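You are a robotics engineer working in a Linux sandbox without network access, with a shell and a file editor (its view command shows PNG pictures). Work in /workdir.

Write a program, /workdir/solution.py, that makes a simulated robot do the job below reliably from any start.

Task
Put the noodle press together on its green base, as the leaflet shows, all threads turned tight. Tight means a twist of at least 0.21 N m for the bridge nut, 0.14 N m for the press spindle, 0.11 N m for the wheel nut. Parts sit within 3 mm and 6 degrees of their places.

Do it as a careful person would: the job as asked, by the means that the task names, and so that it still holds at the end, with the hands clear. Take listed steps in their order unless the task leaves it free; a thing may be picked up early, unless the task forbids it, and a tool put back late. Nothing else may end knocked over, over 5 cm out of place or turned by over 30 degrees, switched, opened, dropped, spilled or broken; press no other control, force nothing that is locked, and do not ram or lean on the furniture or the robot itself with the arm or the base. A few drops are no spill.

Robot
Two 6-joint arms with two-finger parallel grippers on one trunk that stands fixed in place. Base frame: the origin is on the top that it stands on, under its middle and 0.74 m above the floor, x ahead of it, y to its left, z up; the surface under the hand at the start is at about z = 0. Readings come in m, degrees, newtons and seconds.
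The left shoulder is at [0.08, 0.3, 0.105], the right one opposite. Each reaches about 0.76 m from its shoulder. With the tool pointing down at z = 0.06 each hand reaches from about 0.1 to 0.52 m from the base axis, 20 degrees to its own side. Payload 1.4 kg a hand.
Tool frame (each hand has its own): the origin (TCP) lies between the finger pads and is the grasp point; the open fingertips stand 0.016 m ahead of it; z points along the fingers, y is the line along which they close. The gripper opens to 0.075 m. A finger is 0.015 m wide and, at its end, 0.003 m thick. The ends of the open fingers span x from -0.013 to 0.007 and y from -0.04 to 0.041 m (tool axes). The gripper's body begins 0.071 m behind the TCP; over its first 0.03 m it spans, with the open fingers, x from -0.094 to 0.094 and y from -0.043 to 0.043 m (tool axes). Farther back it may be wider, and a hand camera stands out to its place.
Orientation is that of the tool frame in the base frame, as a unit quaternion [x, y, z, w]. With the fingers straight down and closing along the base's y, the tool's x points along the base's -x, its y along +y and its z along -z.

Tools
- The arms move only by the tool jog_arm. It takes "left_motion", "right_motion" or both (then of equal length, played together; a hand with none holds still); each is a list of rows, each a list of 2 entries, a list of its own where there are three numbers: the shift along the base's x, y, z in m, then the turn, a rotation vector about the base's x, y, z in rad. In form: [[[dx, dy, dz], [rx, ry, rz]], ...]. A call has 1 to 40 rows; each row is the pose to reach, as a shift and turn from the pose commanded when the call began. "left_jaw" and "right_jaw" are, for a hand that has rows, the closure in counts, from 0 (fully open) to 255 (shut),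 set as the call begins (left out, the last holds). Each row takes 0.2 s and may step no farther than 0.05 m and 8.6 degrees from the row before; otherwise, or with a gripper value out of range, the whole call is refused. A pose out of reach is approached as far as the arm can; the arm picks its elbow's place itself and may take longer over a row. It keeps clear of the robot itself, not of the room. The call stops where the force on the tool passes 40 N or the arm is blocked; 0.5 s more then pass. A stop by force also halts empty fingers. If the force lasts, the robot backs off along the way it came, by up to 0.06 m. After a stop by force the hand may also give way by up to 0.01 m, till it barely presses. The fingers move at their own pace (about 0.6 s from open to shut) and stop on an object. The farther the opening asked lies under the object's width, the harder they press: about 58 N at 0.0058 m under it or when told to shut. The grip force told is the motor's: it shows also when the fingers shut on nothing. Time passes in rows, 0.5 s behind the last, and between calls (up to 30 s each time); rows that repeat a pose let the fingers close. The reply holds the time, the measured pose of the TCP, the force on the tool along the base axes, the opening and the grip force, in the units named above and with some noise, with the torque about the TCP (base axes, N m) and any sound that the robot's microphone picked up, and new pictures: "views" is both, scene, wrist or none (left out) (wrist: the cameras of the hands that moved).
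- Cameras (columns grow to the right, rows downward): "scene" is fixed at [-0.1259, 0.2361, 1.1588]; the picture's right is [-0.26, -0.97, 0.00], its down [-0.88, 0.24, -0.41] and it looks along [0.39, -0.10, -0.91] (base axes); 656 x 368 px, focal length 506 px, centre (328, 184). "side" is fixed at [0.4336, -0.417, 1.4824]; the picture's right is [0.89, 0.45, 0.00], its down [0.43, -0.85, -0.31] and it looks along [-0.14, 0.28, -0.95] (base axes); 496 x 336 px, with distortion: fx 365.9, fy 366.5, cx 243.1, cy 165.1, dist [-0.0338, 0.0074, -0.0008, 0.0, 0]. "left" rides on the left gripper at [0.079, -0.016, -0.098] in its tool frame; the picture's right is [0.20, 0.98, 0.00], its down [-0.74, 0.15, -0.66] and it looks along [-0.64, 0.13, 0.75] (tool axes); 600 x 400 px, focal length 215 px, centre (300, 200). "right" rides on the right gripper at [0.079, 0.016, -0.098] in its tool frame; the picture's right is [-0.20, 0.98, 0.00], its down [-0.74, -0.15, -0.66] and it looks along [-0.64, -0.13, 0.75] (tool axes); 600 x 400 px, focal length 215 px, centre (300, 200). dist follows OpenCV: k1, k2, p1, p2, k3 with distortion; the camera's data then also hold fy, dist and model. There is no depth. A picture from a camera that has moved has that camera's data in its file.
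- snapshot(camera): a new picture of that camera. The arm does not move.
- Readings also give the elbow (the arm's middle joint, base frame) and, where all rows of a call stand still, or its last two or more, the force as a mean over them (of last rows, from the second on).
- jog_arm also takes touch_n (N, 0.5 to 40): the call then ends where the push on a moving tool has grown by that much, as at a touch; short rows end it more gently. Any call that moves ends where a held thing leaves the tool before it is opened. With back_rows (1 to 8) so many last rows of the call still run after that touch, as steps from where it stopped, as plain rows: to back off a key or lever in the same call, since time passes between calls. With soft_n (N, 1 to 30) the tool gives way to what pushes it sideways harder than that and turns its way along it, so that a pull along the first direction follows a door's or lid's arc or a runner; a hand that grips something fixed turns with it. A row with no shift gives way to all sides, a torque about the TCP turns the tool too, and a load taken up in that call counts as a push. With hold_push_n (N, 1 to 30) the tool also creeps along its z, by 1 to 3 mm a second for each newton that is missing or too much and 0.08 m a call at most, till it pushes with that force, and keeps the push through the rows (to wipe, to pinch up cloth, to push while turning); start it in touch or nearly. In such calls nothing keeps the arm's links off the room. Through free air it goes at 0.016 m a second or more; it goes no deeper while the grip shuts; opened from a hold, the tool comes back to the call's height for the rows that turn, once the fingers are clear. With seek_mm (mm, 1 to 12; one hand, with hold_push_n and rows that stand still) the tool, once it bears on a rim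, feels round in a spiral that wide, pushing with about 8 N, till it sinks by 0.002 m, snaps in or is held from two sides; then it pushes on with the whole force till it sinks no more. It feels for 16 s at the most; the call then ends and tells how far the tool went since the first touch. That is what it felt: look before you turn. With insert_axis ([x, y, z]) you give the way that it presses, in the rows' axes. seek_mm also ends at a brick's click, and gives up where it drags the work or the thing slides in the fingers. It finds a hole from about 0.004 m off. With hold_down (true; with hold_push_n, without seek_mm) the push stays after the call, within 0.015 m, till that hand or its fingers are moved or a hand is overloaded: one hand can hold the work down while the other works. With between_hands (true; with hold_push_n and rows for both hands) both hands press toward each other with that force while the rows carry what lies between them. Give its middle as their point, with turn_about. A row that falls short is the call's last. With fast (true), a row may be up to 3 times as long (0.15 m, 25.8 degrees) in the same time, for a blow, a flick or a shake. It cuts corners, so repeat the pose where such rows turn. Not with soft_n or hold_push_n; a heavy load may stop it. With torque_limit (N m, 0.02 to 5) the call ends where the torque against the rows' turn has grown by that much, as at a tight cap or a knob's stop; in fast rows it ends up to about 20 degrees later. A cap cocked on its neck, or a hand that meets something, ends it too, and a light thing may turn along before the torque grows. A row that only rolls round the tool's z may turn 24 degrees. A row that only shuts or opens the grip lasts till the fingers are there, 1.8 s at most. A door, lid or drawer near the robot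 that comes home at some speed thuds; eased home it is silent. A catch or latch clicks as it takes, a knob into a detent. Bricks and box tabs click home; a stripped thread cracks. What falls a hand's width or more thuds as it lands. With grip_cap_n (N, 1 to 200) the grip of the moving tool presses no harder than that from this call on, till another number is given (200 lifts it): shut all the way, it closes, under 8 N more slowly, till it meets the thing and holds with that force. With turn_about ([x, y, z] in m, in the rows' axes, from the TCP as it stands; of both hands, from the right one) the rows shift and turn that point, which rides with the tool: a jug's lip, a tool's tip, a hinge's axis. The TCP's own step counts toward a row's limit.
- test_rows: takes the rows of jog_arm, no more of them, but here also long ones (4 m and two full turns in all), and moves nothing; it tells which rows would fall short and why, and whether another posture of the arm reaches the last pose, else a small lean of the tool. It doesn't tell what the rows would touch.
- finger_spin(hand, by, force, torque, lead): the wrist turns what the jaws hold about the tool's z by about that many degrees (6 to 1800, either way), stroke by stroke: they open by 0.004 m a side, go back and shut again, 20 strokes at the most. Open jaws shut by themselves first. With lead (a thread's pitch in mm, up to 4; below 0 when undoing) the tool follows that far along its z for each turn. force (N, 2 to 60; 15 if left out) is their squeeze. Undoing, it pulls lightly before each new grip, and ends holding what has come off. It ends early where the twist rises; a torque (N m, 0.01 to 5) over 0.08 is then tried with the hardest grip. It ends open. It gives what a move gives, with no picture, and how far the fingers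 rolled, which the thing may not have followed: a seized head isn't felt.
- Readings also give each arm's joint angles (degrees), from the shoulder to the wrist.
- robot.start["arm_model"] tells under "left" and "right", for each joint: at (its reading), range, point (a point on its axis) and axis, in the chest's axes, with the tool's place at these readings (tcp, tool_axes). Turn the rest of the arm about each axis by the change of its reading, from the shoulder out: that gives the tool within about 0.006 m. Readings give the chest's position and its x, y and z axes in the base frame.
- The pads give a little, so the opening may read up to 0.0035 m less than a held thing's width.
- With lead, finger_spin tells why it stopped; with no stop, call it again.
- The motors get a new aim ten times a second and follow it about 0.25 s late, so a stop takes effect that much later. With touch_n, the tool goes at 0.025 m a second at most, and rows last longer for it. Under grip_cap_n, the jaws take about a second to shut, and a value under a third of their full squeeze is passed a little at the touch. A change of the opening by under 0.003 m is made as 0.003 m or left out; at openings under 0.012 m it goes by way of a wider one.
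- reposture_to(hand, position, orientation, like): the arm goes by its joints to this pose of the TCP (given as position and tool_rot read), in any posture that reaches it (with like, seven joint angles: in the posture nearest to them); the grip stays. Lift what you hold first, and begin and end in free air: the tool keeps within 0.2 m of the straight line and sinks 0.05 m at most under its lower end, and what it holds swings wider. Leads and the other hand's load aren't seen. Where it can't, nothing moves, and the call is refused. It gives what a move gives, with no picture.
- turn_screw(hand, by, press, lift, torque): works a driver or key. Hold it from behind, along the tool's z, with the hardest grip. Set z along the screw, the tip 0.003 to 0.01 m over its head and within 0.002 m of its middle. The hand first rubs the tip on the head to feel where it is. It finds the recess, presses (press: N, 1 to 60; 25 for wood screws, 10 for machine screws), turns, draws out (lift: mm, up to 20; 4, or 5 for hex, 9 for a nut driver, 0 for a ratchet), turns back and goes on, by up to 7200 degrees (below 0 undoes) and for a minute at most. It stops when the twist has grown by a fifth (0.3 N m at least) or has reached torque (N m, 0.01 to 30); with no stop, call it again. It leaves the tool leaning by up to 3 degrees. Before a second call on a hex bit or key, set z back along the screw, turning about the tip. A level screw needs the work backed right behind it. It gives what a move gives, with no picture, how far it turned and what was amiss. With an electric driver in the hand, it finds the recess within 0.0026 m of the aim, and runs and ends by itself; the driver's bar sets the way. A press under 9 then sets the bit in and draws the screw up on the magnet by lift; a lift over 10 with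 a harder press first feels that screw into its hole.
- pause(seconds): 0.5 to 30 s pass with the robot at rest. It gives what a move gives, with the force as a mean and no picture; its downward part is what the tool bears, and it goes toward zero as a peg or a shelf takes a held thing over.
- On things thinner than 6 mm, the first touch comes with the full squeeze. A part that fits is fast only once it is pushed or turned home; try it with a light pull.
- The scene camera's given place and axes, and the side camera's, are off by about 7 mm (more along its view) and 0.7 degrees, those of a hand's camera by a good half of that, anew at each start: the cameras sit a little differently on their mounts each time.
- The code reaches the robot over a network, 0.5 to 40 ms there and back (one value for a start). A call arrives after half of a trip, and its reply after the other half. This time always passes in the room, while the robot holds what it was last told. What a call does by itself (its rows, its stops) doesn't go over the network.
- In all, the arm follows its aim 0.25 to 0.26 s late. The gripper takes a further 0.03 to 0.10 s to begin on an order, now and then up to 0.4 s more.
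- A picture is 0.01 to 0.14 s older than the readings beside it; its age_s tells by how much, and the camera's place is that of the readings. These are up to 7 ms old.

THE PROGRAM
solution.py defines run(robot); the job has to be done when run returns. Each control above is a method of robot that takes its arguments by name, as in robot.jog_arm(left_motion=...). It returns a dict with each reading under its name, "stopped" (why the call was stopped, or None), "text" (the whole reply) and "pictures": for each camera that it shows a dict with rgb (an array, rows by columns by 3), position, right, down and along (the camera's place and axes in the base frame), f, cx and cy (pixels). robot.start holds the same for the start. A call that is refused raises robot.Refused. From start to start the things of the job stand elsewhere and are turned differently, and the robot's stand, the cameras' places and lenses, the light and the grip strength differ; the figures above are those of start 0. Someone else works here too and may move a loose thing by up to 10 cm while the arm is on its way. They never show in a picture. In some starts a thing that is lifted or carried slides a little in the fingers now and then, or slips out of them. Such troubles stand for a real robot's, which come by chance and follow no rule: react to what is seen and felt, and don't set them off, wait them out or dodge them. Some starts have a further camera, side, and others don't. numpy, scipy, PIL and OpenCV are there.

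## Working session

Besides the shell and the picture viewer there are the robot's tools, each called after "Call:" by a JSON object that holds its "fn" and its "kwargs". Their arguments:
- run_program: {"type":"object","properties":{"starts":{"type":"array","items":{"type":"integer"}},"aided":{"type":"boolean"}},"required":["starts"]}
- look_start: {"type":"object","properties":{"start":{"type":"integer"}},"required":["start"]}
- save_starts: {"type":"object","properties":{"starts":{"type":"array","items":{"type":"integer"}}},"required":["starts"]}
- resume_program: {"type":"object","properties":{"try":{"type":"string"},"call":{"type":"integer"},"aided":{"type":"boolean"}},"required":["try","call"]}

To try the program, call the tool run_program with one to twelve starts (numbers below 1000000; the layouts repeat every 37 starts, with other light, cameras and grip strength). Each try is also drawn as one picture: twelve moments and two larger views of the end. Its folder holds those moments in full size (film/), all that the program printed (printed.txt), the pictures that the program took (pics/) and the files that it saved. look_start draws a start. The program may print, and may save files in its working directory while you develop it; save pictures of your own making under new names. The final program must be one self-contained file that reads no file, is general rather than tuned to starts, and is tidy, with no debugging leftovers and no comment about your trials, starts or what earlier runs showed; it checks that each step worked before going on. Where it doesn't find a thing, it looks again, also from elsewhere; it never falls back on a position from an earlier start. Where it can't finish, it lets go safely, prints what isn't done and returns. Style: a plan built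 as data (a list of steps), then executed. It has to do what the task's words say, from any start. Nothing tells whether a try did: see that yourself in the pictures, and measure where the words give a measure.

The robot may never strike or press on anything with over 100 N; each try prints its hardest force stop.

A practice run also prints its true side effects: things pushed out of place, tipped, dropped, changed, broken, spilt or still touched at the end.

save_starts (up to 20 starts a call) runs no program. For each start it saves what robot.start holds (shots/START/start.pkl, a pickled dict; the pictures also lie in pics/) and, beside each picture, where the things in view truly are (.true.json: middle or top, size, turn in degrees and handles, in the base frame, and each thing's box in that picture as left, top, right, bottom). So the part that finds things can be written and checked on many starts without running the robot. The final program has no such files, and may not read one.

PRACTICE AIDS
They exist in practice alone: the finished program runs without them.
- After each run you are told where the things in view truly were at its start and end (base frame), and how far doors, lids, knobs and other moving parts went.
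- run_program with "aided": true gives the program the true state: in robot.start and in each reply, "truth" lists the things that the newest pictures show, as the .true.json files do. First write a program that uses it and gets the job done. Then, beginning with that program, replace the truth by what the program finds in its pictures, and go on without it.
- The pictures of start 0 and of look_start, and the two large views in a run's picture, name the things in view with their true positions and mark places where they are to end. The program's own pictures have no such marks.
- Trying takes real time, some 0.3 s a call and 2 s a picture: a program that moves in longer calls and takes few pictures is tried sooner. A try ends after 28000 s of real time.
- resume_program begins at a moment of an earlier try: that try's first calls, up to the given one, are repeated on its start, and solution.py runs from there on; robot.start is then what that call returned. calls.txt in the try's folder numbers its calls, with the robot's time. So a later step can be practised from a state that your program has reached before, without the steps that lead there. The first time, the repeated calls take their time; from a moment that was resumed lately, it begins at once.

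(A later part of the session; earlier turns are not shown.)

```bash
cd /workdir; ls -R runs | head -60; cut -c1-600 runs/003_start0/printed.txt; cat runs/003_start0/calls.txt | cut -c1-300
```

```text
runs:
003_start0

runs/003_start0:
calls.txt
film
film.png
pics
printed.txt
solution.py

runs/003_start0/film:
00_0s.png
01_0s.png
02_2s.png
03_2s.png
04_2s.png
05_2s.png
06_8s.png
07_8s.png
08_8s.png
09_8s.png
10_8s.png
11_8s.png

runs/003_start0/pics:
000_left.json
000_left.png
000_right.json
000_right.png
000_scene.json
000_scene.png
000_side.json
000_side.png
002_right.json
002_right.png
002_scene.json
002_scene.png
003_right.json
003_right.png
004_right.json
004_right.png
005_right.json
005_right.png
006_right.json
006_right.png
dict_keys(['stopped', 'text', 'time', 'left_position', 'left_tool_rot', 'left_force', 'left_torque', 'left_gripper_width', 'left_finger_force', 'left_joint angles', 'left_elbow', 'right_position', 'right_tool_rot', 'right_force', 'right_torque', 'right_gripper_width', 'right_finger_force', 'right_joint angles', 'right_elbow', 'chest position', 'chest axes', 'truth', 'pictures', 'arm_model'])
[{"name": "drip pan", "centre": [0.304, 0.275, 0.009], "size": [0.104, 0.104, 0.017], "yaw": 25.0, "tilt": 0, "foot_top_z": [0.0, 0.017]}, {"name": "noodle sieve", "centre": [0.206, 0.447, 0.013], "size": [0.096, 0.096, 0.026], "yaw": -155.0, "tilt": 0, "foot_top_z": [0.0, 0.026]}, {"name": "barrel yoke", "centre": [0.443, 0.292, 0.008], "size": [0.194, 0.067, 0.016], "yaw": -87.0, "tilt": 0, "foot_top_z": [0.0, 0.016]}, {"name": "noodle die", "centre": [0.074, -0.165, 0.007], "size": [0.055, 0.055, 0.014], "yaw": -35.0, "tilt": 0, "foot_top_z": [0.0, 0.014]}, {"name": "dough barrel", "centre"
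/workdir/runs/003_start0
0.4671785831451416 dict_keys(['stopped', 'text', 'time', 'left_position', 'left_tool_rot', 'left_force', 'left_torque', 'left_gripper_width', 'left_finger_force', 'left_joint angles', 'left_elbow', 'left hand out of reach, approached as far as the arm can', 'right_position', 'right_tool_rot', 'right_force', 'right_torque', 'right_gripper_width', 'right_finger_force', 'right_joint angles', 'right_elbow', "left joints allow a turn about the tool's z of", 'chest position', 'chest axes', 'truth', 'pictures'])
time: 0.9
left_position: [0.3981, 0.2963, 0.1525]
left_tool_rot: [0.001, 1.0, -0.003, 0.001]
left_force: [0.1, 0.6, -0.2]
left_torque: [0.01, -0.01, 0.03]
left_gripper_width: 0.075
left_finger_force: 0.0
left_joint angles: [0.5, 25.6, 0.0, 66.8, 87.5, 89.7, 0.4]
left_elbow: [0.194, 0.2991, 0.3429]
left hand out of reach, approached as far as the arm can: row 2 (row 2: joint 4 at its end (1 is at the shoulder); short by 0.006 m and 0.0 degrees)
right_position: [0.394, -0.2965, 0.1267]
right_tool_rot: [0.0, 1.0, 0.003, -0.015]
right_force: [0.6, -0.1, 0.2]
right_torque: [0.0, -0.02, 0.03]
right_gripper_width: 0.075
right_finger_force: 0.0
right_joint angles: [0.4, 25.6, 0.0, 73.1, 83.1, 89.7, 0.4]
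right_elbow: [0.194, -0.299, 0.343]
left joints allow a turn about the tool's z of: [120.0, -120.0]
chest position: [0.0001, -0.0002, 0.105]
chest axes: [[1.0, 0.0, 0.0], [0.0, 1.0, 0.0], [0.0, 0.0, 1.0]]
0.8072090148925781 dict_keys(['stopped', 'text', 'time', 'left_position', 'left_tool_rot', 'left_force', 'left_torque', 'left_gripper_width', 'left_finger_force', 'left_joint angles', 'left_elbow', 'right_position', 'right_tool_rot', 'right_force', 'right_torque', 'right_gripper_width', 'right_finger_force', 'right_joint angles', 'right_elbow', 'right hand out of reach, approached as far as the arm can', "right joints allow a turn about the tool's z of", 'chest position', 'chest axes', 'truth', 'pictures'])
time: 1.9
left_position: [0.3981, 0.296, 0.1525]
left_tool_rot: [0.001, 1.0, -0.002, 0.001]
left_force: [-1.6, 1.3, -0.8]
left_torque: [0.0, -0.01, -0.02]
left_gripper_width: 0.075
left_finger_force: 0.2
left_joint angles: [0.5, 25.6, 0.0, 66.8, 87.5, 89.8, 0.4]
left_elbow: [0.194, 0.2991, 0.3429]
right_position: [0.3941, -0.2963, 0.147]
right_tool_rot: [0.0, 1.0, 0.003, -0.011]
right_force: [1.6, -0.5, 0.9]
right_torque: [0.01, 0.06, -0.01]
right_gripper_width: 0.075
right_finger_force: 0.1
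right_joint angles: [0.4, 25.9, 0.0, 67.9, 87.5, 89.7, 0.4]
right_elbow: [0.1952, -0.2988, 0.3431]
right hand out of reach, approached as far as the arm can: row 2 (row 2: joint 4 at its end (1 is at the shoulder); short by 0.019 m and 0.0 degrees)
right joints allow a turn about the tool's z of: [120.0, -120.0]
chest position: [0.0001, -0.0002, 0.105]
chest axes: [[1.0, 0.0, 0.0], [0.0, 1.0, 0.0], [0.0, 0.0, 1.0]]
1.3560149669647217 dict_keys(['stopped', 'text', 'time', 'left_position', 'left_tool_rot', 'left_force', 'left_torque', 'left_gripper_width', 'left_finger_force', 'left_joint angles', 'left_elbow', 'right_position', 'right_tool_rot', 'right_force', 'right_torque', 'right_gripper_width', 'right_finger_force', 'right_joint angles', 'right_elbow', 'right hand out of reach, approached as far as the arm can', "right joints allow a turn about the tool's z of", 'chest position', 'chest axes', 'truth', 'pictures'])
time: 4.4
left_position: [0.3981, 0.2962, 0.1525]
left_tool_rot: [0.001, 1.0, -0.002, 0.001]
left_force: [-0.8, 0.0, -1.0]
left_torque: [0.01, 0.0, -0.04]
left_gripper_width: 0.075
left_finger_force: 0.2
left_joint angles: [0.5, 25.6, 0.0, 66.7, 87.5, 89.8, 0.4]
left_elbow: [0.194, 0.2991, 0.3429]
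right_position: [0.4818, -0.0661, 0.1432]
right_tool_rot: [-0.003, 0.987, -0.001, 0.161]
right_force: [1.4, -0.1, 1.1]
right_torque: [0.01, 0.06, 0.03]
right_gripper_width: 0.075
right_finger_force: 0.0
right_joint angles: [29.7, 54.3, 0.0, 19.3, 90.2, 99.1, 28.0]
right_elbow: [0.2641, -0.184, 0.259]
right hand out of reach, approached as far as the arm can: row 10 (row 10: joint 4 at its end (1 is at the shoulder); short by 0.019 m and 1.0 degrees)
right joints allow a turn about the tool's z of: [90.0, 0.0]
chest position: [0.0001, -0.0002, 0.105]
chest axes: [[1.0, 0.0, 0.0], [0.0, 1.0, 0.0], [0.0, 0.0, 1.0]]
0.5465993881225586 dict_keys(['stopped', 'text', 'time', 'left_position', 'left_tool_rot', 'left_force', 'left_torque', 'left_gripper_width', 'left_finger_force', 'left_joint angles', 'left_elbow', 'right_position', 'right_tool_rot', 'right_force', 'right_torque', 'right_gripper_width', 'right_finger_force', 'right_joint angles', 'right_elbow', 'right hand out of reach, approached as far as the arm can', "right joints allow a turn about the tool's z of", 'chest position', 'chest axes', 'truth', 'pictures'])
time: 5.1
left_position: [0.3982, 0.296, 0.1525]
left_tool_rot: [0.001, 1.0, -0.002, 0.001]
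left_force: [-1.0, -0.8, -0.2]
left_torque: [0.01, -0.01, -0.02]
left_gripper_width: 0.075
left_finger_force: 0.1
left_joint angles: [0.5, 25.6, 0.0, 66.7, 87.5, 89.8, 0.4]
left_elbow: [0.194, 0.2991, 0.3429]
right_position: [0.489, -0.0629, 0.1542]
right_tool_rot: [0.0, 0.983, 0.013, 0.186]
right_force: [2.1, 0.9, 0.0]
right_torque: [0.01, 0.01, 0.04]
right_gripper_width: 0.075
right_finger_force: 0.1
right_joint angles: [29.6, 51.7, 0.0, 22.0, 86.7, 99.0, 28.0]
right_elbow: [0.258, -0.188, 0.269]
right hand out of reach, approached as far as the arm can: row 1 (row 1: joint 4 at its end (1 is at the shoulder); short by 0.006 m and 0.0 degrees)
right joints allow a turn about the tool's z of: [90.0, 0.0]
chest position: [0.0001, -0.0002, 0.105]
chest axes: [[1.0, 0.0, 0.0], [0.0, 1.0, 0.0], [0.0, 0.0, 1.0]]
0.5452115535736084 dict_keys(['stopped', 'text', 'time', 'left_position', 'left_tool_rot', 'left_force', 'left_torque', 'left_gripper_width', 'left_finger_force', 'left_joint angles', 'left_elbow', 'right_position', 'right_tool_rot', 'right_force', 'right_torque', 'right_gripper_width', 'right_finger_force', 'right_joint angles', 'right_elbow', 'right hand out of reach, approached as far as the arm can', "right joints allow a turn about the tool's z of", 'chest position', 'chest axes', 'truth', 'pictures'])
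time: 5.8
left_position: [0.3982, 0.296, 0.1526]
left_tool_rot: [0.001, 1.0, -0.002, 0.001]
left_force: [-0.6, -0.3, -0.8]
left_torque: [-0.04, -0.02, -0.04]
left_gripper_width: 0.075
left_finger_force: 0.1
left_joint angles: [0.5, 25.6, 0.0, 66.7, 87.5, 89.8, 0.4]
left_elbow: [0.194, 0.2991, 0.3429]
right_position: [0.488, -0.0608, 0.1498]
right_tool_rot: [-0.001, 0.983, 0.009, 0.181]
right_force: [-0.4, -0.4, 0.9]
right_torque: [0.0, 0.05, -0.01]
right_gripper_width: 0.075
right_finger_force: 0.0
right_joint angles: [30.0, 53.7, 0.0, 19.1, 88.4, 99.3, 28.3]
right_elbow: [0.2619, -0.1841, 0.261]
right hand out of reach, approached as far as the arm can: row 1 (row 1: joint 4 at its end (1 is at the shoulder); short by 0.006 m and 0.0 degrees)
right joints allow a turn about the tool's z of: [90.0, 0.0]
chest position: [0.0001, -0.0002, 0.105]
chest axes: [[1.0, 0.0, 0.0], [0.0, 1.0, 0.0], [0.0, 0.0, 1.0]]
1.8321468830108643 dict_keys(['stopped', 'text', 'time', 'left_position', 'left_tool_rot', 'left_force', 'left_torque', 'left_gripper_width', 'left_finger_force', 'left_joint angles', 'left_elbow', 'right_position', 'right_tool_rot', 'right_force', 'right_torque', 'right_gripper_width', 'right_finger_force', 'right_joint angles', 'right_elbow', 'right hand out of reach, approached as far as the arm can', "right joints allow a turn about the tool's z of", 'chest position', 'chest axes', 'truth', 'pictures'])
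time: 7.6
left_position: [0.3982, 0.296, 0.1526]
left_tool_rot: [0.001, 1.0, -0.002, 0.001]
left_force: [-2.0, 0.4, -1.1]
left_torque: [0.02, 0.0, -0.02]
left_gripper_width: 0.075
left_finger_force: 0.0
left_joint angles: [0.5, 25.6, 0.0, 66.7, 87.5, 89.8, 0.4]
left_elbow: [0.194, 0.2991, 0.3429]
right_position: [0.4877, -0.0579, 0.1588]
right_tool_rot: [0.0, 0.979, -0.004, 0.204]
right_force: [5.0, -7.2, 5.3]
right_torque: [0.55, 1.04, 0.67]
right_gripper_width: 0.075
right_finger_force: 0.1
right_joint angles: [31.2, 53.0, 0.0, 18.6, 88.2, 102.3, 29.0]
right_elbow: [0.2568, -0.1801, 0.2638]
right hand out of reach, approached as far as the arm can: row 6 (row 6: joint 4 at its end (1 is at the shoulder); short by 0.008 m and 0.0 degrees)
right joints allow a turn about the tool's z of: [80.0, 0.0]
chest position: [0.0001, -0.0002, 0.105]
chest axes: [[1.0, 0.0, 0.0], [0.0, 1.0, 0.0], [0.0, 0.0, 1.0]]
{'stopped': None, 'text': 'right hand would fall short: row 1 (row 1: joint 4 at its end (1 is at the shoulder); short by 0.298 m and 0.0 degrees; no clear posture reaches the last pose from here)', 'right hand would fall short': 'row 1 (row 1: joint 4 at its end (1 is at the shoulder); short by 0.298 m and 0.0 degrees; no clear posture reaches the last pose from here)', 'truth': [{'name': 'drip pan', 'centre': [0.304, 0.275, 0.009], 'size': [0.104, 0.104, 0.017], 'yaw': 25.0, 'tilt': 0, 'foot_top_z': [0.0, 0.017]}, {'name': 'noodle sieve', 'centre': [0.206, 0.447, 0.013], 'size': [0.096, 0.09
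1 0.9 s jog_arm
2 1.9 s jog_arm
3 4.4 s jog_arm
4 5.1 s jog_arm
5 5.8 s jog_arm
6 7.6 s jog_arm
7 7.6 s test_rows
```

View /workdir/runs/003_start0/film.png

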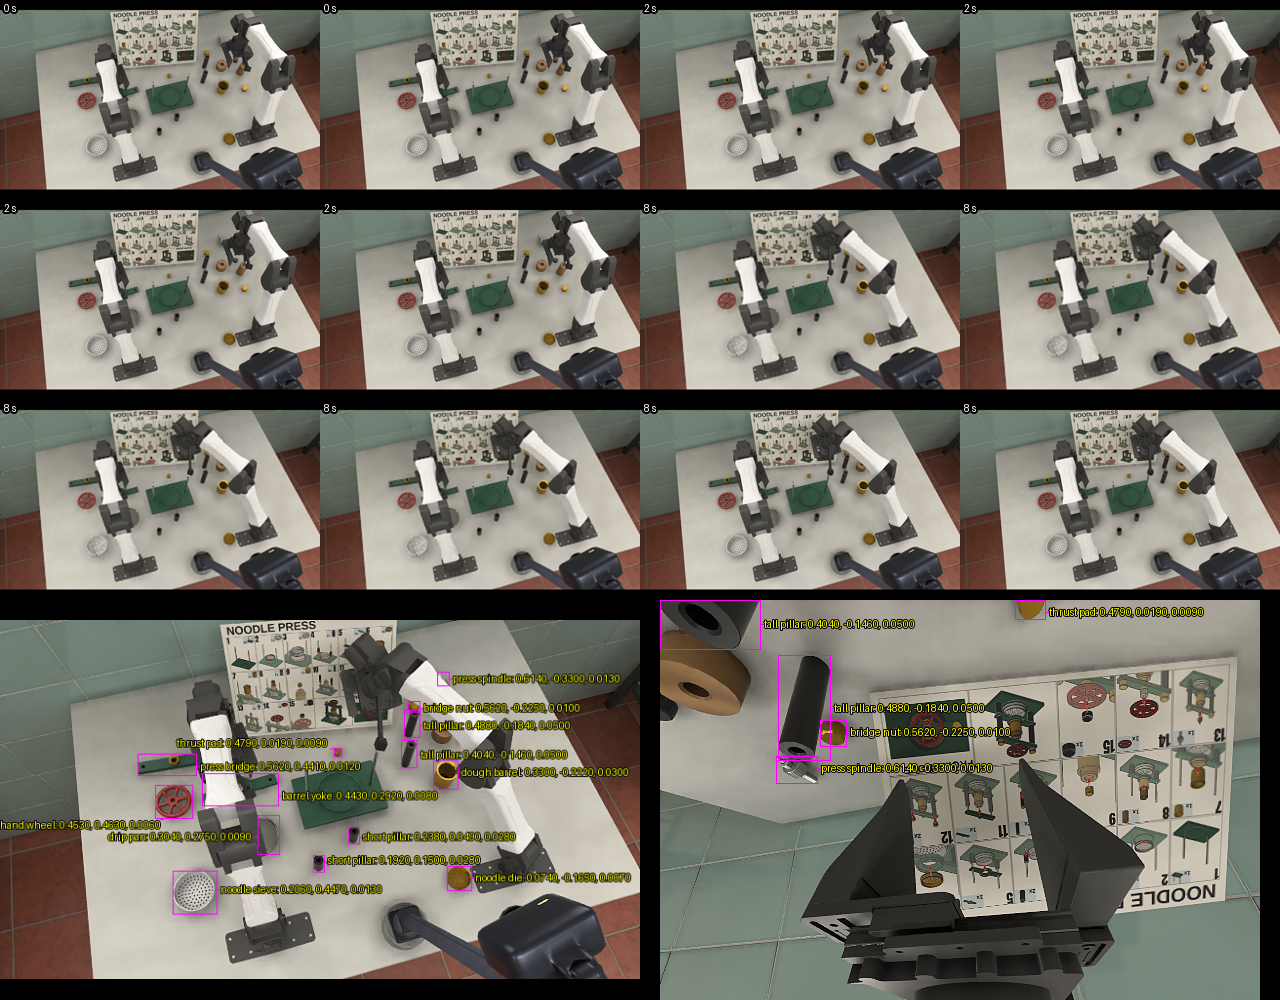

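```bash
mkdir -p /workdir/dev; cd /workdir/dev; cat > kin0.py <<'E'
import numpy as np, pickle
from scipy.spatial.transform import Rotation as Rot
for s in [0,1,5,32]:
  d=pickle.load(open(f'../shots/{s}/start.pkl','rb'))
  for h in ('left','right'):
    m=d['arm_model'][h]; P=np.array(m['point']);A=np.array(m['axis']);at=np.array(m['at'])
    tgt=np.array([0,0,0,90,0,90,0.])
    R=np.eye(3);t=np.zeros(3); out=[]
    for i in range(7):
        if i==2: continue
        out.append((R@P[i]+t,R@A[i]))
        r=Rot.from_rotvec(A[i]/np.linalg.norm(A[i])*np.radians(tgt[i]-at[i])).as_matrix()
        t=t+R@(P[i]-r@P[i]);R=R@r
    print(s,h,[ (np.round(p,4).tolist(),np.round(a).astype(int).tolist()) for p,a in out],np.round(R@m['tcp']+t,4),np.round(R@np.array(m['tool_axes']).T,3).tolist())
    p=d['pictures'][h]; Rt=np.array(m['tool_axes']).T
    Rc=np.array([p['right'],p['down'],p['along']]).T
    print('   cam',np.round(Rt.T@(p['position']-np.array(m['tcp'])-[0,0,.105]),4),np.round((Rt.T@Rc).T,4).tolist())
E
python3 kin0.py
```

```text
0 left [([0.06, 0.3, -0.0409], [0, 0, -1]), ([0.08, 0.2999, 0.0], [0, 1, 0]), ([0.0799, 0.3, 0.264], [0, 1, 0]), ([0.325, 0.3, 0.324], [0, 1, 0]), ([0.3989, 0.3, 0.3635], [0, 0, 1]), ([0.4343, 0.3, 0.324], [-1, 0, 0])] [0.5653 0.3001 0.2799] [[0.0, -0.0, 1.0], [0.0, 1.0, 0.0], [-1.0, 0.0, 0.0]]
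   cam [ 0.0788 -0.0161 -0.0965] [[0.2017, 0.9794, 0.0009], [-0.7383, 0.1526, -0.6571], [-0.6436, 0.132, 0.7539]]
0 right [([0.06, -0.3, -0.0409], [0, 0, 1]), ([0.08, -0.2999, -0.0], [0, 1, 0]), ([0.08, -0.3, 0.264], [0, 1, 0]), ([0.325, -0.3, 0.3241], [0, 1, 0]), ([0.3991, -0.3, 0.3635], [0, 0, -1]), ([0.4344, -0.3, 0.324], [1, 0, 0])] [ 0.5654 -0.3     0.28  ] [[0.0, 0.0, 1.0], [-0.0, 1.0, -0.0], [-1.0, 0.0, 0.0]]
   cam [ 0.0784  0.0163 -0.0988] [[-0.2044, 0.979, 0.0006], [-0.738, -0.1536, -0.657], [-0.643, -0.1347, 0.7539]]
1 left [([0.06, 0.3, -0.0409], [0, 0, -1]), ([0.08, 0.2999, -0.0], [0, 1, 0]), ([0.08, 0.3, 0.264], [0, 1, 0]), ([0.325, 0.2999, 0.3241], [0, 1, 0]), ([0.399, 0.3, 0.3636], [0, 0, 1]), ([0.4343, 0.2999, 0.3241], [-1, 0, 0])] [0.5653 0.3    0.2801] [[0.0, 0.0, 1.0], [-0.0, 1.0, -0.0], [-1.0, -0.0, 0.0]]
   cam [ 0.0789 -0.0164 -0.0964] [[0.2019, 0.9794, -0.0], [-0.7385, 0.1522, -0.6567], [-0.6431, 0.1327, 0.7541]]
1 right [([0.06, -0.3, -0.0409], [0, 0, 1]), ([0.08, -0.2999, -0.0], [0, 1, 0]), ([0.08, -0.3, 0.264], [0, 1, 0]), ([0.325, -0.3, 0.324], [0, 1, 0]), ([0.399, -0.3, 0.3635], [0, 0, -1]), ([0.4343, -0.3001, 0.3241], [1, 0, 0])] [ 0.5653 -0.3     0.2801] [[-0.0, -0.0, 1.0], [-0.0, 1.0, 0.0], [-1.0, -0.0, -0.0]]
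   cam [ 0.0785  0.0161 -0.0989] [[-0.2035, 0.9791, 0.0], [-0.7386, -0.1536, -0.6563], [-0.6425, -0.1336, 0.7545]]
5 left [([0.06, 0.3, -0.0409], [0, 0, -1]), ([0.08, 0.2999, 0.0], [0, 1, 0]), ([0.0799, 0.2999, 0.264], [0, 1, 0]), ([0.3249, 0.3, 0.324], [0, 1, 0]), ([0.399, 0.3, 0.3636], [0, 0, 1]), ([0.4343, 0.3, 0.3241], [-1, 0, 0])] [0.5653 0.3    0.2801] [[0.0, 0.0, 1.0], [-0.0, 1.0, -0.0], [-1.0, -0.0, 0.0]]
   cam [ 0.0784 -0.0163 -0.0965] [[0.203, 0.9792, 0.0007], [-0.7375, 0.1534, -0.6578], [-0.6442, 0.133, 0.7532]]
5 right [([0.06, -0.3, -0.0409], [0, 0, 1]), ([0.08, -0.2999, -0.0], [0, 1, 0]), ([0.0799, -0.3, 0.264], [0, 1, 0]), ([0.325, -0.3, 0.324], [0, 1, 0]), ([0.399, -0.3, 0.3635], [0, 0, -1]), ([0.4342, -0.3, 0.324], [1, 0, 0])] [ 0.5653 -0.3     0.28  ] [[0.0, 0.0, 1.0], [-0.0, 1.0, -0.0], [-1.0, 0.0, 0.0]]
   cam [ 0.0788  0.0161 -0.0988] [[-0.2026, 0.9793, 0.0004], [-0.7376, -0.1522, -0.6577], [-0.6442, -0.1337, 0.7533]]
32 left [([0.06, 0.3, -0.0409], [0, 0, -1]), ([0.08, 0.3, 0.0], [0, 1, 0]), ([0.08, 0.3, 0.264], [0, 1, 0]), ([0.325, 0.3, 0.3241], [0, 1, 0]), ([0.3991, 0.3, 0.3635], [0, 0, 1]), ([0.4343, 0.3, 0.324], [-1, 0, 0])] [0.5653 0.3    0.2801] [[0.0, 0.0, 1.0], [0.0, 1.0, -0.0], [-1.0, 0.0, 0.0]]
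   cam [ 0.0785 -0.016  -0.0968] [[0.2038, 0.979, 0.0004], [-0.7389, 0.1539, -0.656], [-0.6423, 0.1333, 0.7547]]
32 right [([0.06, -0.3, -0.0409], [0, 0, 1]), ([0.08, -0.3, -0.0], [0, 1, 0]), ([0.08, -0.3, 0.2641], [0, 1, 0]), ([0.325, -0.2999, 0.3241], [0, 1, 0]), ([0.399, -0.3, 0.3636], [0, 0, -1]), ([0.4343, -0.2999, 0.3241], [1, 0, 0])] [ 0.5653 -0.3     0.2801] [[0.0, -0.0, 1.0], [-0.0, 1.0, 0.0], [-1.0, -0.0, -0.0]]
   cam [ 0.0788  0.0162 -0.0987] [[-0.2021, 0.9794, 0.0004], [-0.7391, -0.1523, -0.6562], [-0.6426, -0.133, 0.7546]]
```

```bash
cd /workdir/dev; cat > kin.py <<'E'
import numpy as np
from scipy.spatial.transform import Rotation as Rot
SIDE={'left':1.,'right':-1.}
LO=np.radians([-148,-88,2,-88,-88,-118]);HI=np.radians([148,118,175,88,88,118])
L1=0.264;FORE=np.array([0.245,0,0.06]);L2=np.linalg.norm(FORE);B2=np.arctan2(0.06,0.245);L3=0.074
TOOL=np.array([0.044,0,0.1663]);R0=np.array([[0,0,1.],[0,1,0],[-1,0,0]])
def rot(ax,a):
    a=np.asarray(a,float);c,s=np.cos(a),np.sin(a);R=np.zeros(a.shape+(3,3));i,j=(ax+1)%3,(ax+2)%3
    R[...,ax,ax]=1;R[...,i,i]=c;R[...,j,j]=c;R[...,i,j]=-s;R[...,j,i]=s;return R
def root(h): return np.array([0.06,0.3*SIDE[h],0.105])
def joints(h,r):
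    s=SIDE[h];return np.radians([-s*r[0],r[1],r[3],r[4],s*(r[5]-90),-s*r[6]])
def chain(h,q):
    q=np.asarray(q);R1=rot(2,q[...,0]);p2=root(h)+R1@np.array([0.02,0,0])
    R2=R1@rot(1,q[...,1]);p3=p2+R2@np.array([0,0,L1])
    R3=R2@rot(1,q[...,2]-np.pi/2);p4=p3+R3@FORE
    R4=R3@rot(1,q[...,3]);p5=p4+R4@np.array([L3,0,0])
    R5=R4@rot(2,q[...,4]);R=R5@rot(0,q[...,5])@R0
    return dict(pts=[root(h)+0*p2,p2,p3,p4,p5,p5],axes=[R1[...,2],R1[...,1],R1[...,1],R1[...,1],R4[...,2],R[...,2]],p=p5+R@TOOL,R=R,Rs=[R1,R2,R3,R4,R5,R])
def fk(h,q):
    c=chain(h,q);return c['p'],c['R']
def jac(h,q):
    c=chain(h,q);return np.array([np.r_[np.cross(a,c['p']-p),a] for a,p in zip(c['axes'],c['pts'])]).T
def ik(h,p,R):
    w=p-R@TOOL-root(h);q1=np.arctan2(w[...,1],w[...,0]);R1=rot(2,q1)
    M=np.swapaxes(R1,-1,-2)@R@R0.T
    pitch=np.arctan2(-M[...,2,0],M[...,0,0]);q5=np.arcsin(np.clip(M[...,1,0],-1,1));q6=np.arctan2(-M[...,1,2],M[...,1,1])
    r=np.hypot(w[...,0],w[...,1])-0.02-L3*np.cos(pitch);z=w[...,2]+L3*np.sin(pitch)
    c=(r*r+z*z-L1**2-L2**2)/(2*L1*L2);e=np.arccos(np.clip(c,-1,1))
    q2=np.arctan2(r,z)-np.arctan2(L2*np.sin(e),L1+L2*np.cos(e));q3=e+B2
    q=np.stack([q1,q2,q3,pitch+np.pi/2-q2-q3,q5,q6],-1)
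    m=np.minimum(np.minimum(q-LO,HI-q).min(-1),e-0.2)
    return q,m
def grip_R(yaw,tilt):
    """yaw: heading of -x_tool (away from camera); tilt>0: fingers point along heading, camera sinks"""
    return rot(2,yaw)@rot(1,np.pi-np.asarray(tilt))
E
cat > ws.py <<'E'
from kin import *
q=np.radians([10,20,80,30,20,50]);p,R=fk('left',q);print(np.degrees(ik('left',p,R)[0]))
yaws=np.radians(np.arange(-180,180,2))
def iv(ok):
    o=[];s=None
    for y,k in zip(np.degrees(yaws),ok):
        if k and s is None:s=y
        if not k and s is not None:o.append(f'{s:.0f}..{y-2:.0f}');s=None
    if s is not None:o.append(f'{s:.0f}..178')
    return ','.join(o) or '-'
for z in (0.02,0.12,0.2,0.25,0.3):
  print('z',z)
  for r in (0.15,0.25,0.3,0.35,0.4,0.45,0.5,0.6):
    s=f' r={r:.2f} '
    for t in (-75,-60,-45,-30,0,15,30,45,60,75,90):
        R=grip_R(yaws,np.radians(t)+0*yaws);q,m=ik('right',np.array([0.06+r,-0.3,z]),R)
        ok=m>np.radians(2); ok&=yaws>=-1e-9
        s+=f'|{t}:{iv(ok)} '
    print(s)
E
python3 ws.py
```

```text
[10. 20. 80. 30. 20. 50.]
z 0.02
 r=0.15 |-75:66..174 |-60:32..154 |-45:0..154 |-30:0..160 |0:0..130 |15:0..114 |30:0..96 |45:0..76 |60:16..50 |75:- |90:- 
 r=0.25 |-75:88..140 |-60:70..142 |-45:46..142 |-30:0..138 |0:0..124 |15:0..114 |30:0..102 |45:0..88 |60:16..74 |75:38..60 |90:- 
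 r=0.30 |-75:94..130 |-60:78..136 |-45:60..136 |-30:26..134 |0:0..122 |15:0..114 |30:0..104 |45:0..92 |60:0..80 |75:26..66 |90:- 
 r=0.35 |-75:98..126 |-60:84..130 |-45:72..132 |-30:52..130 |0:0..122 |15:0..114 |30:0..106 |45:0..94 |60:0..82 |75:0..72 |90:- 
 r=0.40 |-75:100..122 |-60:90..126 |-45:80..128 |-30:68..128 |0:0..120 |15:0..114 |30:0..106 |45:0..96 |60:0..86 |75:0..74 |90:60..60 
 r=0.45 |-75:102..118 |-60:94..124 |-45:88..126 |-30:80..126 |0:0..120 |15:0..114 |30:0..106 |45:0..94 |60:0..86 |75:0..76 |90:42..64 
 r=0.50 |-75:104..116 |-60:100..122 |-45:96..124 |-30:94..124 |0:84..120 |15:0..94 |30:0..88 |45:0..84 |60:0..82 |75:0..76 |90:18..66 
 r=0.60 |-75:- |-60:116..118 |-45:120..122 |-30:- |0:- |15:- |30:- |45:0..50 |60:0..62 |75:0..68 |90:0..68 
z 0.12
 r=0.15 |-75:122..170 |-60:112..152 |-45:98..154 |-30:76..160 |0:0..130 |15:0..106 |30:0..82 |45:0..64 |60:0..42 |75:2..2 |90:- 
 r=0.25 |-75:108..140 |-60:96..142 |-45:86..142 |-30:72..138 |0:0..124 |15:0..114 |30:0..102 |45:0..86 |60:0..74 |75:0..60 |90:42..44 
 r=0.30 |-75:106..130 |-60:96..136 |-45:88..136 |-30:76..134 |0:0..122 |15:0..114 |30:0..100 |45:0..88 |60:0..78 |75:0..66 |90:26..52 
 r=0.35 |-75:106..126 |-60:98..130 |-45:90..132 |-30:84..130 |0:0..122 |15:0..114 |30:0..96 |45:0..86 |60:0..80 |75:0..72 |90:0..56 
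 r=0.40 |-75:106..122 |-60:98..126 |-45:94..128 |-30:90..128 |0:58..120 |15:0..98 |30:0..88 |45:0..84 |60:0..80 |75:0..74 |90:0..60 
 r=0.45 |-75:106..118 |-60:102..124 |-45:100..126 |-30:98..126 |0:- |15:0..68 |30:0..78 |45:0..78 |60:0..78 |75:0..74 |90:0..64 
 r=0.50 |-75:106..116 |-60:104..122 |-45:106..124 |-30:108..124 |0:- |15:- |30:0..62 |45:0..72 |60:0..74 |75:0..72 |90:0..66 
 r=0.60 |-75:- |-60:- |-45:- |-30:- |0:- |15:- |30:- |45:0..30 |60:0..54 |75:0..64 |90:0..68 
z 0.2
 r=0.15 |-75:- |-60:- |-45:- |-30:- |0:- |15:0..16 |30:0..44 |45:0..38 |60:0..26 |75:- |90:- 
 r=0.25 |-75:122..140 |-60:118..142 |-45:114..142 |-30:114..138 |0:- |15:0..58 |30:0..66 |45:0..66 |60:0..62 |75:0..56 |90:0..44 
 r=0.30 |-75:116..130 |-60:110..136 |-45:108..136 |-30:108..134 |0:- |15:0..56 |30:0..68 |45:0..70 |60:0..68 |75:0..62 |90:0..52 
 r=0.35 |-75:112..126 |-60:108..130 |-45:106..132 |-30:108..130 |0:- |15:0..44 |30:0..68 |45:0..70 |60:0..70 |75:0..66 |90:0..56 
 r=0.40 |-75:110..122 |-60:108..126 |-45:108..128 |-30:112..128 |0:- |15:- |30:0..62 |45:0..68 |60:0..70 |75:0..68 |90:0..60 
 r=0.45 |-75:108..118 |-60:108..124 |-45:110..126 |-30:116..126 |0:- |15:- |30:0..50 |45:0..64 |60:0..68 |75:0..70 |90:0..64 
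 r=0.50 |-75:110..116 |-60:110..122 |-45:114..124 |-30:124..124 |0:- |15:- |30:- |45:0..54 |60:0..66 |75:0..70 |90:0..66 
 r=0.60 |-75:- |-60:- |-45:- |-30:- |0:- |15:- |30:- |45:- |60:0..40 |75:0..56 |90:0..68 
z 0.25
 r=0.15 |-75:- |-60:- |-45:- |-30:- |0:- |15:- |30:0..12 |45:0..28 |60:0..20 |75:0..0 |90:- 
 r=0.25 |-75:128..140 |-60:128..142 |-45:130..142 |-30:138..138 |0:- |15:- |30:0..44 |45:0..54 |60:0..54 |75:0..52 |90:0..44 
 r=0.30 |-75:120..130 |-60:118..136 |-45:120..136 |-30:128..134 |0:- |15:- |30:0..48 |45:0..58 |60:0..60 |75:0..60 |90:0..52 
 r=0.35 |-75:116..126 |-60:114..130 |-45:116..132 |-30:126..130 |0:- |15:- |30:0..46 |45:0..60 |60:0..64 |75:0..64 |90:0..56 
 r=0.40 |-75:112..122 |-60:112..126 |-45:116..128 |-30:126..128 |0:- |15:- |30:0..38 |45:0..58 |60:0..64 |75:0..66 |90:0..60 
 r=0.45 |-75:112..118 |-60:114..124 |-45:118..126 |-30:- |0:- |15:- |30:0..4 |45:0..52 |60:0..62 |75:0..66 |90:0..64 
 r=0.50 |-75:112..116 |-60:116..122 |-45:122..124 |-30:- |0:- |15:- |30:- |45:0..36 |60:0..56 |75:0..66 |90:0..66 
 r=0.60 |-75:- |-60:- |-45:- |-30:- |0:- |15:- |30:- |45:- |60:0..24 |75:0..50 |90:0..68 
z 0.3
 r=0.15 |-75:- |-60:- |-45:- |-30:- |0:- |15:- |30:- |45:0..14 |60:0..16 |75:0..0 |90:- 
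 r=0.25 |-75:132..140 |-60:136..142 |-45:142..142 |-30:- |0:- |15:- |30:- |45:0..40 |60:0..48 |75:0..48 |90:0..44 
 r=0.30 |-75:124..130 |-60:126..136 |-45:132..136 |-30:- |0:- |15:- |30:0..2 |45:0..46 |60:0..54 |75:0..56 |90:0..52 
 r=0.35 |-75:118..126 |-60:120..130 |-45:128..132 |-30:- |0:- |15:- |30:- |45:0..46 |60:0..58 |75:0..60 |90:0..56 
 r=0.40 |-75:116..122 |-60:118..126 |-45:126..128 |-30:- |0:- |15:- |30:- |45:0..44 |60:0..58 |75:0..64 |90:0..60 
 r=0.45 |-75:114..118 |-60:118..124 |-45:- |-30:- |0:- |15:- |30:- |45:0..34 |60:0..56 |75:0..64 |90:0..64 
 r=0.50 |-75:114..116 |-60:120..122 |-45:- |-30:- |0:- |15:- |30:- |45:- |60:0..44 |75:0..60 |90:0..66 
 r=0.60 |-75:- |-60:- |-45:- |-30:- |0:- |15:- |30:- |45:- |60:- |75:0..40 |90:0..62 
```

```bash
cd /workdir/dev; cat > ex.py <<'E'
import numpy as np, pickle, time
from kin import *
class X:
    def __init__(s,robot):
        s.r=robot;s.o=robot.start;s.log=[('start',None,s.o)]
        s.cmd={h:s.pose(h) for h in SIDE}
    def pose(s,h): return np.array(s.o[h+'_position']),Rot.from_quat(s.o[h+'_tool_rot']).as_matrix()
    def q(s,h): return joints(h,s.o[h+'_joint angles'])
    def rec(s,n,o,h=None):
        if 'time' in o: s.o=o
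        s.log.append((n,{k:(v[0].copy(),v[1].copy()) for k,v in s.cmd.items()},o))
        ex=[l for l in o['text'].split('\n') if not l.startswith(('time','left_','right_','chest')) and 'joints allow' not in l]
        if ex or o['stopped']: print(len(s.log)-1,n,o['stopped'],ex)
        return o
    def rows(s,h,poses,jaw=None,**k):
        for i in range(0,len(poses),40):
            ch=poses[i:i+40];p0,R0_=s.cmd[h]
            rows=[[(p-p0).tolist(),Rot.from_matrix(R@R0_.T).as_rotvec().tolist()] for p,R in ch]
            kk=dict(k)
            if i+40<len(poses): kk.pop('views',None)
            if jaw is not None: kk[h+'_jaw']=int(jaw)
            o=s.r.jog_arm(**{h+'_motion':rows},**kk);s.cmd[h]=ch[-1];s.rec('jog '+h,o)
        return o
    def goq(s,h,q,hold=2,**k):
        q0=ik(h,*s.cmd[h])[0];n=2
        while True:
            t=np.linspace(0,1,n+1);t=t*t*(3-2*t)
            P,R=fk(h,q0+(q-q0)*t[:,None])
            if np.linalg.norm(np.diff(P,axis=0),axis=1).max()<0.045 and Rot.from_matrix(R[1:]@R[:-1].transpose(0,2,1)).magnitude().max()<0.14:break
            n+=1
        return s.rows(h,list(zip(P[1:],R[1:]))+[(P[-1],R[-1])]*hold,**k)
    def go(s,h,p,yaw,tilt,**k):
        q,m=ik(h,np.array(p,float),grip_R(np.radians(yaw),np.radians(tilt)))
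        if m<0: print('unreachable',h,p,yaw,tilt,np.degrees(q).round());return
        return s.goq(h,q,**k)
    def lin(s,h,d,n=None,hold=2,**k):
        p,R=s.cmd[h];d=np.array(d,float);n=n or int(np.linalg.norm(d)/0.02)+1
        return s.rows(h,[(p+d*(i+1)/n,R) for i in range(n)]+[(p+d,R)]*hold,**k)
    def repost(s,h,p,R):
        o=s.r.reposture_to(hand=h,position=list(map(float,p)),orientation=Rot.from_matrix(R).as_quat().tolist());s.cmd[h]=(np.array(p,float),R);return s.rec('repost '+h,o)
    def snap(s,c): return s.rec('snap',s.r.snapshot(camera=c))
    def save(s): pickle.dump(s.log,open('log.pkl','wb'))
E
cat > ../solution.py <<'E'
import sys; sys.path.insert(0,'/workdir/dev')
from ex import *
def run(robot):
    x=X(robot)
    for h in SIDE:
        x.go(h,[0.39,0.3*SIDE[h],0.2],0,20)
        x.repost(h,[0.36,0.3*SIDE[h],0.3],grip_R(0,np.radians(45)))
    x.snap('scene');x.snap('side')
    x.go('left',[0.3,0.45,0.3],30,45)
    h='right'
    x.go(h,[0.45,-0.1,0.38],20,50,views='wrist')
    x.go(h,[0.56,0.0,0.36],10,65,views='wrist')
    x.go(h,[0.45,-0.1,0.38],20,50)
    x.go(h,[0.3,-0.45,0.3],-30,45)
    h='left'
    x.go(h,[0.45,0.2,0.38],-10,50,views='wrist')
    x.go(h,[0.58,0.12,0.33],-5,60,views='wrist')
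    x.go(h,[0.6,0.05,0.3],-5,60,views='wrist')
    x.go(h,[0.56,0.05,0.2],-5,45,views='wrist')
    x.go(h,[0.54,0.05,0.12],-10,30,views='wrist')
    x.go(h,[0.56,0.05,0.2],-5,45)
    x.go(h,[0.58,0.12,0.33],-5,60)
    x.go(h,[0.3,0.45,0.3],30,45,views='both')
    for n,c,o in x.log: print(n,[t['name'] for t in o.get('truth',[])])
    x.save()
E
```

```text
(no output)
```

Call:
{"fn": "run_program", "kwargs": {"starts": [0], "aided": true}}

```text
start 0: the program ran to its end; ended at 22 s after 12 calls; force stops 0; side effects: none; picture: runs/004_start0/film.png
truly, at the start (base frame, m): drip pan middle [0.304, 0.275, 0.009], turned 25.0 degrees; noodle sieve middle [0.206, 0.447, 0.013], turned -155.0 degrees; barrel yoke middle [0.443, 0.292, 0.008], turned -87.0 degrees; noodle die middle [0.074, -0.165, 0.007], turned -35.0 degrees; dough barrel middle [0.33, -0.222, 0.03], turned 107.0 degrees; wooden plunger middle [0.403, -0.358, 0.04], turned -112.0 degrees; thrust pad middle [0.479, 0.019, 0.009], turned -75.0 degrees; press bridge middle [0.562, 0.441, 0.012], turned 86.0 degrees; short pillar middle [0.238, 0.049, 0.028], turned 26.0 degrees; tall pillar middle [0.404, -0.146, 0.05], turned -67.0 degrees; short pillar middle [0.192, 0.15, 0.028], turned -34.0 degrees; tall pillar middle [0.488, -0.184, 0.05], turned -98.0 degrees; hand wheel middle [0.453, 0.463, 0.006], turned -85.0 degrees; bridge nut middle [0.562, -0.225, 0.01], turned 114.0 degrees; bridge nut middle [0.302, -0.34, 0.01], turned -99.0 degrees; press spindle middle [0.614, -0.33, 0.013], turned -3.0 degrees
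truly, at the end (base frame, m): drip pan middle [0.304, 0.275, 0.009], turned 25.0 degrees; noodle sieve middle [0.206, 0.447, 0.013], turned -155.0 degrees; barrel yoke middle [0.443, 0.292, 0.008], turned -87.0 degrees; noodle die middle [0.074, -0.165, 0.007], turned -35.0 degrees; dough barrel middle [0.33, -0.222, 0.03], turned 107.0 degrees; wooden plunger middle [0.403, -0.358, 0.04], turned -112.0 degrees; thrust pad middle [0.479, 0.019, 0.009], turned -75.0 degrees; press bridge middle [0.562, 0.441, 0.012], turned 86.0 degrees; short pillar middle [0.238, 0.049, 0.028], turned 26.0 degrees; tall pillar middle [0.404, -0.146, 0.05], turned -67.0 degrees; short pillar middle [0.192, 0.15, 0.028], turned -34.0 degrees; tall pillar middle [0.488, -0.184, 0.05], turned -98.0 degrees; hand wheel middle [0.453, 0.463, 0.006], turned -85.0 degrees; bridge nut middle [0.562, -0.225, 0.01], turned 114.0 degrees; bridge nut middle [0.302, -0.34, 0.01], turned -99.0 degrees; press spindle middle [0.614, -0.33, 0.013], turned -3.0 degrees
an', 'noodle sieve', 'barrel yoke', 'noodle die', 'dough barrel', 'wooden plunger', 'thrust pad', 'press bridge', 'short pillar', 'tall pillar', 'short pillar', 'tall pillar', 'hand wheel', 'bridge nut', 'bridge nut', 'press spindle']
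repost right ['drip pan', 'noodle sieve', 'barrel yoke', 'noodle die', 'dough barrel', 'wooden plunger', 'thrust pad', 'press bridge', 'short pillar', 'tall pillar', 'short pillar', 'tall pillar', 'hand wheel', 'bridge nut', 'bridge nut', 'press spindle']
snap ['drip pan', 'noodle sieve', 'barrel yoke', 'noodle die', 'dough barrel', 'wooden plunger', 'thrust pad', 'press bridge', 'short pillar', 'tall pillar', 'short pillar', 'tall pillar', 'hand wheel', 'bridge nut', 'bridge nut', 'press spindle']
snap ['drip pan', 'noodle sieve', 'barrel yoke', 'noodle die', 'dough barrel', 'wooden plunger', 'thrust pad', 'press bridge', 'short pillar', 'tall pillar', 'short pillar', 'tall pillar', 'hand wheel', 'bridge nut', 'bridge nut', 'press spindle']
jog left ['drip pan', 'noodle sieve', 'barrel yoke', 'noodle die', 'dough barrel', 'wooden plunger', 'thrust pad', 'press bridge', 'short pillar', 'tall pillar', 'short pillar', 'tall pillar', 'hand wheel', 'bridge nut', 'bridge nut', 'press spindle']
jog right ['drip pan', 'noodle sieve', 'barrel yoke', 'noodle die', 'dough barrel', 'wooden plunger', 'thrust pad', 'press bridge', 'short pillar', 'tall pillar', 'short pillar', 'tall pillar', 'hand wheel', 'bridge nut', 'bridge nut', 'press spindle']
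jog left ['drip pan', 'noodle sieve', 'barrel yoke', 'noodle die', 'dough barrel', 'wooden plunger', 'thrust pad', 'press bridge', 'short pillar', 'tall pillar', 'short pillar', 'tall pillar', 'hand wheel', 'bridge nut', 'bridge nut', 'press spindle']
jog left ['drip pan', 'noodle sieve', 'barrel yoke', 'noodle die', 'dough barrel', 'wooden plunger', 'thrust pad', 'press bridge', 'short pillar', 'tall pillar', 'short pillar', 'tall pillar', 'hand wheel', 'bridge nut', 'bridge nut', 'press spindle']
jog left ['drip pan', 'noodle sieve', 'barrel yoke', 'noodle die', 'dough barrel', 'wooden plunger', 'thrust pad', 'press bridge', 'short pillar', 'tall pillar', 'short pillar', 'tall pillar', 'hand wheel', 'bridge nut', 'bridge nut', 'press spindle']
jog left ['drip pan', 'noodle sieve', 'barrel yoke', 'noodle die', 'dough barrel', 'wooden plunger', 'thrust pad', 'press bridge', 'short pillar', 'tall pillar', 'short pillar', 'tall pillar', 'hand wheel', 'bridge nut', 'bridge nut', 'press spindle']
```

```bash
cd /workdir; grep -v "drip pan" runs/004_start0/printed.txt | cut -c1-300; ls runs/004_start0/pics/*.png; cat runs/004_start0/calls.txt
```

```text
5 snap None ['taken']
6 snap None ['taken']
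unreachable right [0.45, -0.1, 0.38] 20 50 [29. 30. 14. 87. -7.  6.]
unreachable right [0.56, 0.0, 0.36] 10 65 [ 37.  43.  14.  61. -24.  12.]
unreachable right [0.45, -0.1, 0.38] 20 50 [29. 30. 14. 87. -7.  6.]
unreachable left [0.45, 0.2, 0.38] -10 50 [-16.  25.  17.  89.   4.  -4.]
unreachable left [0.58, 0.12, 0.33] -5 60 [-23.  42.  14.  65.  16.  -9.]
unreachable left [0.6, 0.05, 0.3] -5 60 [-30.  48.  14.  60.  21. -13.]
unreachable left [0.58, 0.12, 0.33] -5 60 [-23.  42.  14.  65.  16.  -9.]
runs/004_start0/pics/000_left.png
runs/004_start0/pics/000_right.png
runs/004_start0/pics/000_scene.png
runs/004_start0/pics/000_side.png
runs/004_start0/pics/006_scene.png
runs/004_start0/pics/007_side.png
runs/004_start0/pics/010_left.png
runs/004_start0/pics/012_left.png
runs/004_start0/pics/014_left.png
runs/004_start0/pics/014_scene.png
1 1.7 s jog_arm
2 2.7 s reposture_to
3 4.4 s jog_arm
4 5.4 s reposture_to
5 5.4 s snapshot
6 5.4 s snapshot
7 7.5 s jog_arm
8 9.7 s jog_arm
9 14.4 s jog_arm
10 15.7 s jog_arm
11 17.1 s jog_arm
12 21.9 s jog_arm
```

```bash
cd /workdir; cat > dev/mont.py <<'E'
import sys,cv2,numpy as np
# mont.py out cols scale rot files...
out,cols,sc,rot=sys.argv[1],int(sys.argv[2]),float(sys.argv[3]),int(sys.argv[4])
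ims=[]
for f in sys.argv[5:]:
    i=cv2.imread(f)
    if rot and ('left' in f or 'right' in f): i=i[::-1,::-1]
    i=cv2.resize(i,None,fx=sc,fy=sc,interpolation=cv2.INTER_CUBIC if sc>1 else cv2.INTER_AREA)
    cv2.putText(i,f.split('/')[-1][:-4],(4,14),0,0.5,(0,255,255),1);ims.append(i)
H=max(i.shape[0] for i in ims);W=max(i.shape[1] for i in ims)
ims=[cv2.copyMakeBorder(i,0,H-i.shape[0],0,W-i.shape[1],0) for i in ims]
while len(ims)%cols: ims.append(0*ims[0])
cv2.imwrite(out,np.vstack([np.hstack(ims[i:i+cols]) for i in range(0,len(ims),cols)]))
E
python3 dev/mont.py v/a.jpg 1 2.5 1 runs/004_start0/pics/010_left.png runs/004_start0/pics/012_left.png
```

```text
(no output)
```

View /workdir/v/a.jpg

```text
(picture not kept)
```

```bash
cd /workdir/dev; cat > util.py <<'E'
import numpy as np, cv2, pickle, json, glob
def start(s): return pickle.load(open(f'/workdir/shots/{s}/start.pkl','rb'))
def truth(s):
    seen={}
    for f in sorted(glob.glob(f'/workdir/shots/{s%37}/pics/*.true.json')):
        for t in json.load(open(f))['things']: seen[(t['name'],tuple(t['centre']))]=t
    return list(seen.values())
def proj(p,P):
    R=np.array([p['right'],p['down'],p['along']]);c=(P-p['position'])@R.T
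    z=np.maximum(c[...,2],1e-4);x,y=c[...,0]/z,c[...,1]/z
    if 'dist' in p:
        k1,k2,p1,p2,k3=p['dist'];r=x*x+y*y;k=1+k1*r+k2*r*r+k3*r**3
        x,y=x*k+2*p1*x*y+p2*(r+2*x*x),y*k+p1*(r+2*y*y)+2*p2*x*y
    return np.stack([p['f']*x+p['cx'],p.get('fy',p['f'])*y+p['cy']],-1)
def top(p,z=0,res=0.003):
    X,Y=np.meshgrid(np.arange(0.95,-0.1,-res),np.arange(0.87,-0.87,-res),indexing='ij')
    uv=proj(p,np.stack([X,Y,0*X+z],-1)).astype(np.float32)-0.5
    return cv2.remap(p['rgb'][...,::-1],uv[...,0],uv[...,1],cv2.INTER_LINEAR)
def grid(ims,cols):
    ims=list(ims)
    while len(ims)%cols: ims.append(0*ims[0])
    return np.vstack([np.hstack(ims[i:i+cols]) for i in range(0,len(ims),cols)])
E
python3 -c "
from util import *
o=[]
for s in range(37):
    d=start(s);i=top(d['pictures']['side']);cv2.putText(i,str(s),(5,20),0,0.7,(0,255,255),2);o.append(i)
cv2.imwrite('../v/a.jpg',grid(o[:18],3));cv2.imwrite('../v/b.jpg',grid(o[18:36],3))
"
```

```text
(no output)
```

View /workdir/v/a.jpg

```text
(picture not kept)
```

View /workdir/v/b.jpg

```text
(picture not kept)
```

```bash
cd /workdir/dev; cat > ../solution.py <<'E'
import sys; sys.path.insert(0,'/workdir/dev')
from ex import *
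from util import truth
def run(robot):
    x=X(robot)
    for h in SIDE:
        x.go(h,[0.39,0.3*SIDE[h],0.2],0,20)
        x.repost(h,[0.36,0.3*SIDE[h],0.3],grip_R(0,np.radians(45)))
    x.go('left',[0.42,0.25,0.36],0,70)
    x.go('right',[0.32,-0.12,0.36],60,70)
    x.go('left',[0.44,0.12,0.36],0,75)
    x.go('right',[0.33,-0.03,0.33],85,62,views='both')
    x.go('left',[0.44,0.121,0.36],0,75,jaw=255,hold=6,views='wrist');x.snap('right')
    x.go('right',[0.33,-0.1,0.33],75,62)
    x.go('left',[0.36,0.03,0.36],-75,75,jaw=0,hold=4);x.snap('right')
    q=ik('left',*x.cmd['left'])[0]
    x.go('left',[0.44,0.14,0.36],0,75)
    q=ik('left',*x.cmd['left'])[0];q[5]+=np.pi/2
    x.goq('left',q)
    x.go('right',[0.33,-0.03,0.33],85,62,views='both')
    x.go('right',[0.36,-0.3,0.3],0,45)
    x.go('left',[0.42,0.25,0.36],0,70)
    x.go('left',[0.36,0.35,0.3],0,45)
    def visit(h,xy,z,views):
        b=root(h);d=np.array(xy)-b[:2];a=np.degrees(np.arctan2(d[1],d[0]))
        for dy,t in views:
            for tt in range(t,90,5):
                if ik(h,np.array([*xy,0.17]),grip_R(np.radians(a+dy),np.radians(tt)))[1]>0.02:break
            for t2 in range(t,90,5):
                if ik(h,np.array([*xy,z]),grip_R(np.radians(a+dy),np.radians(t2)))[1]>0.02:break
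            x.go(h,[*xy,0.17],a+dy,tt,hold=0)
            x.go(h,[*xy,z],a+dy,t2,views='wrist')
            x.go(h,[*xy,0.17],a+dy,tt,hold=0)
    V=[(-50,0),(50,0),(0,35)]
    visit('left',[0.304,0.275],0.05,V)
    visit('left',[0.206,0.447],0.06,V)
    visit('left',[0.453,0.463],0.04,V)
    visit('left',[0.443,0.292],0.045,V)
    visit('left',[0.562,0.441],0.055,V)
    x.go('left',[0.3,0.45,0.25],30,45)
    visit('right',[0.33,-0.222],0.09,[(0,0),(40,0)])
    visit('right',[0.302,-0.34],0.04,[(0,0),(0,35)])
    visit('right',[0.1,-0.15],0.05,[(0,0),(40,0)])
    visit('right',[0.238,0.049],0.08,[(-20,0),(0,30)])
    x.go('right',[0.25,-0.2,0.17],20,15)
    visit('right',[0.403,-0.358],0.105,[(0,0)])
    visit('right',[0.49,-0.35],0.06,[(60,0)])
    visit('right',[0.614,-0.33],0.05,[(40,0),(55,0)])
    x.go('right',[0.36,-0.3,0.3],0,45,views='both')
    x.save()
E
```

```text
(no output)
```

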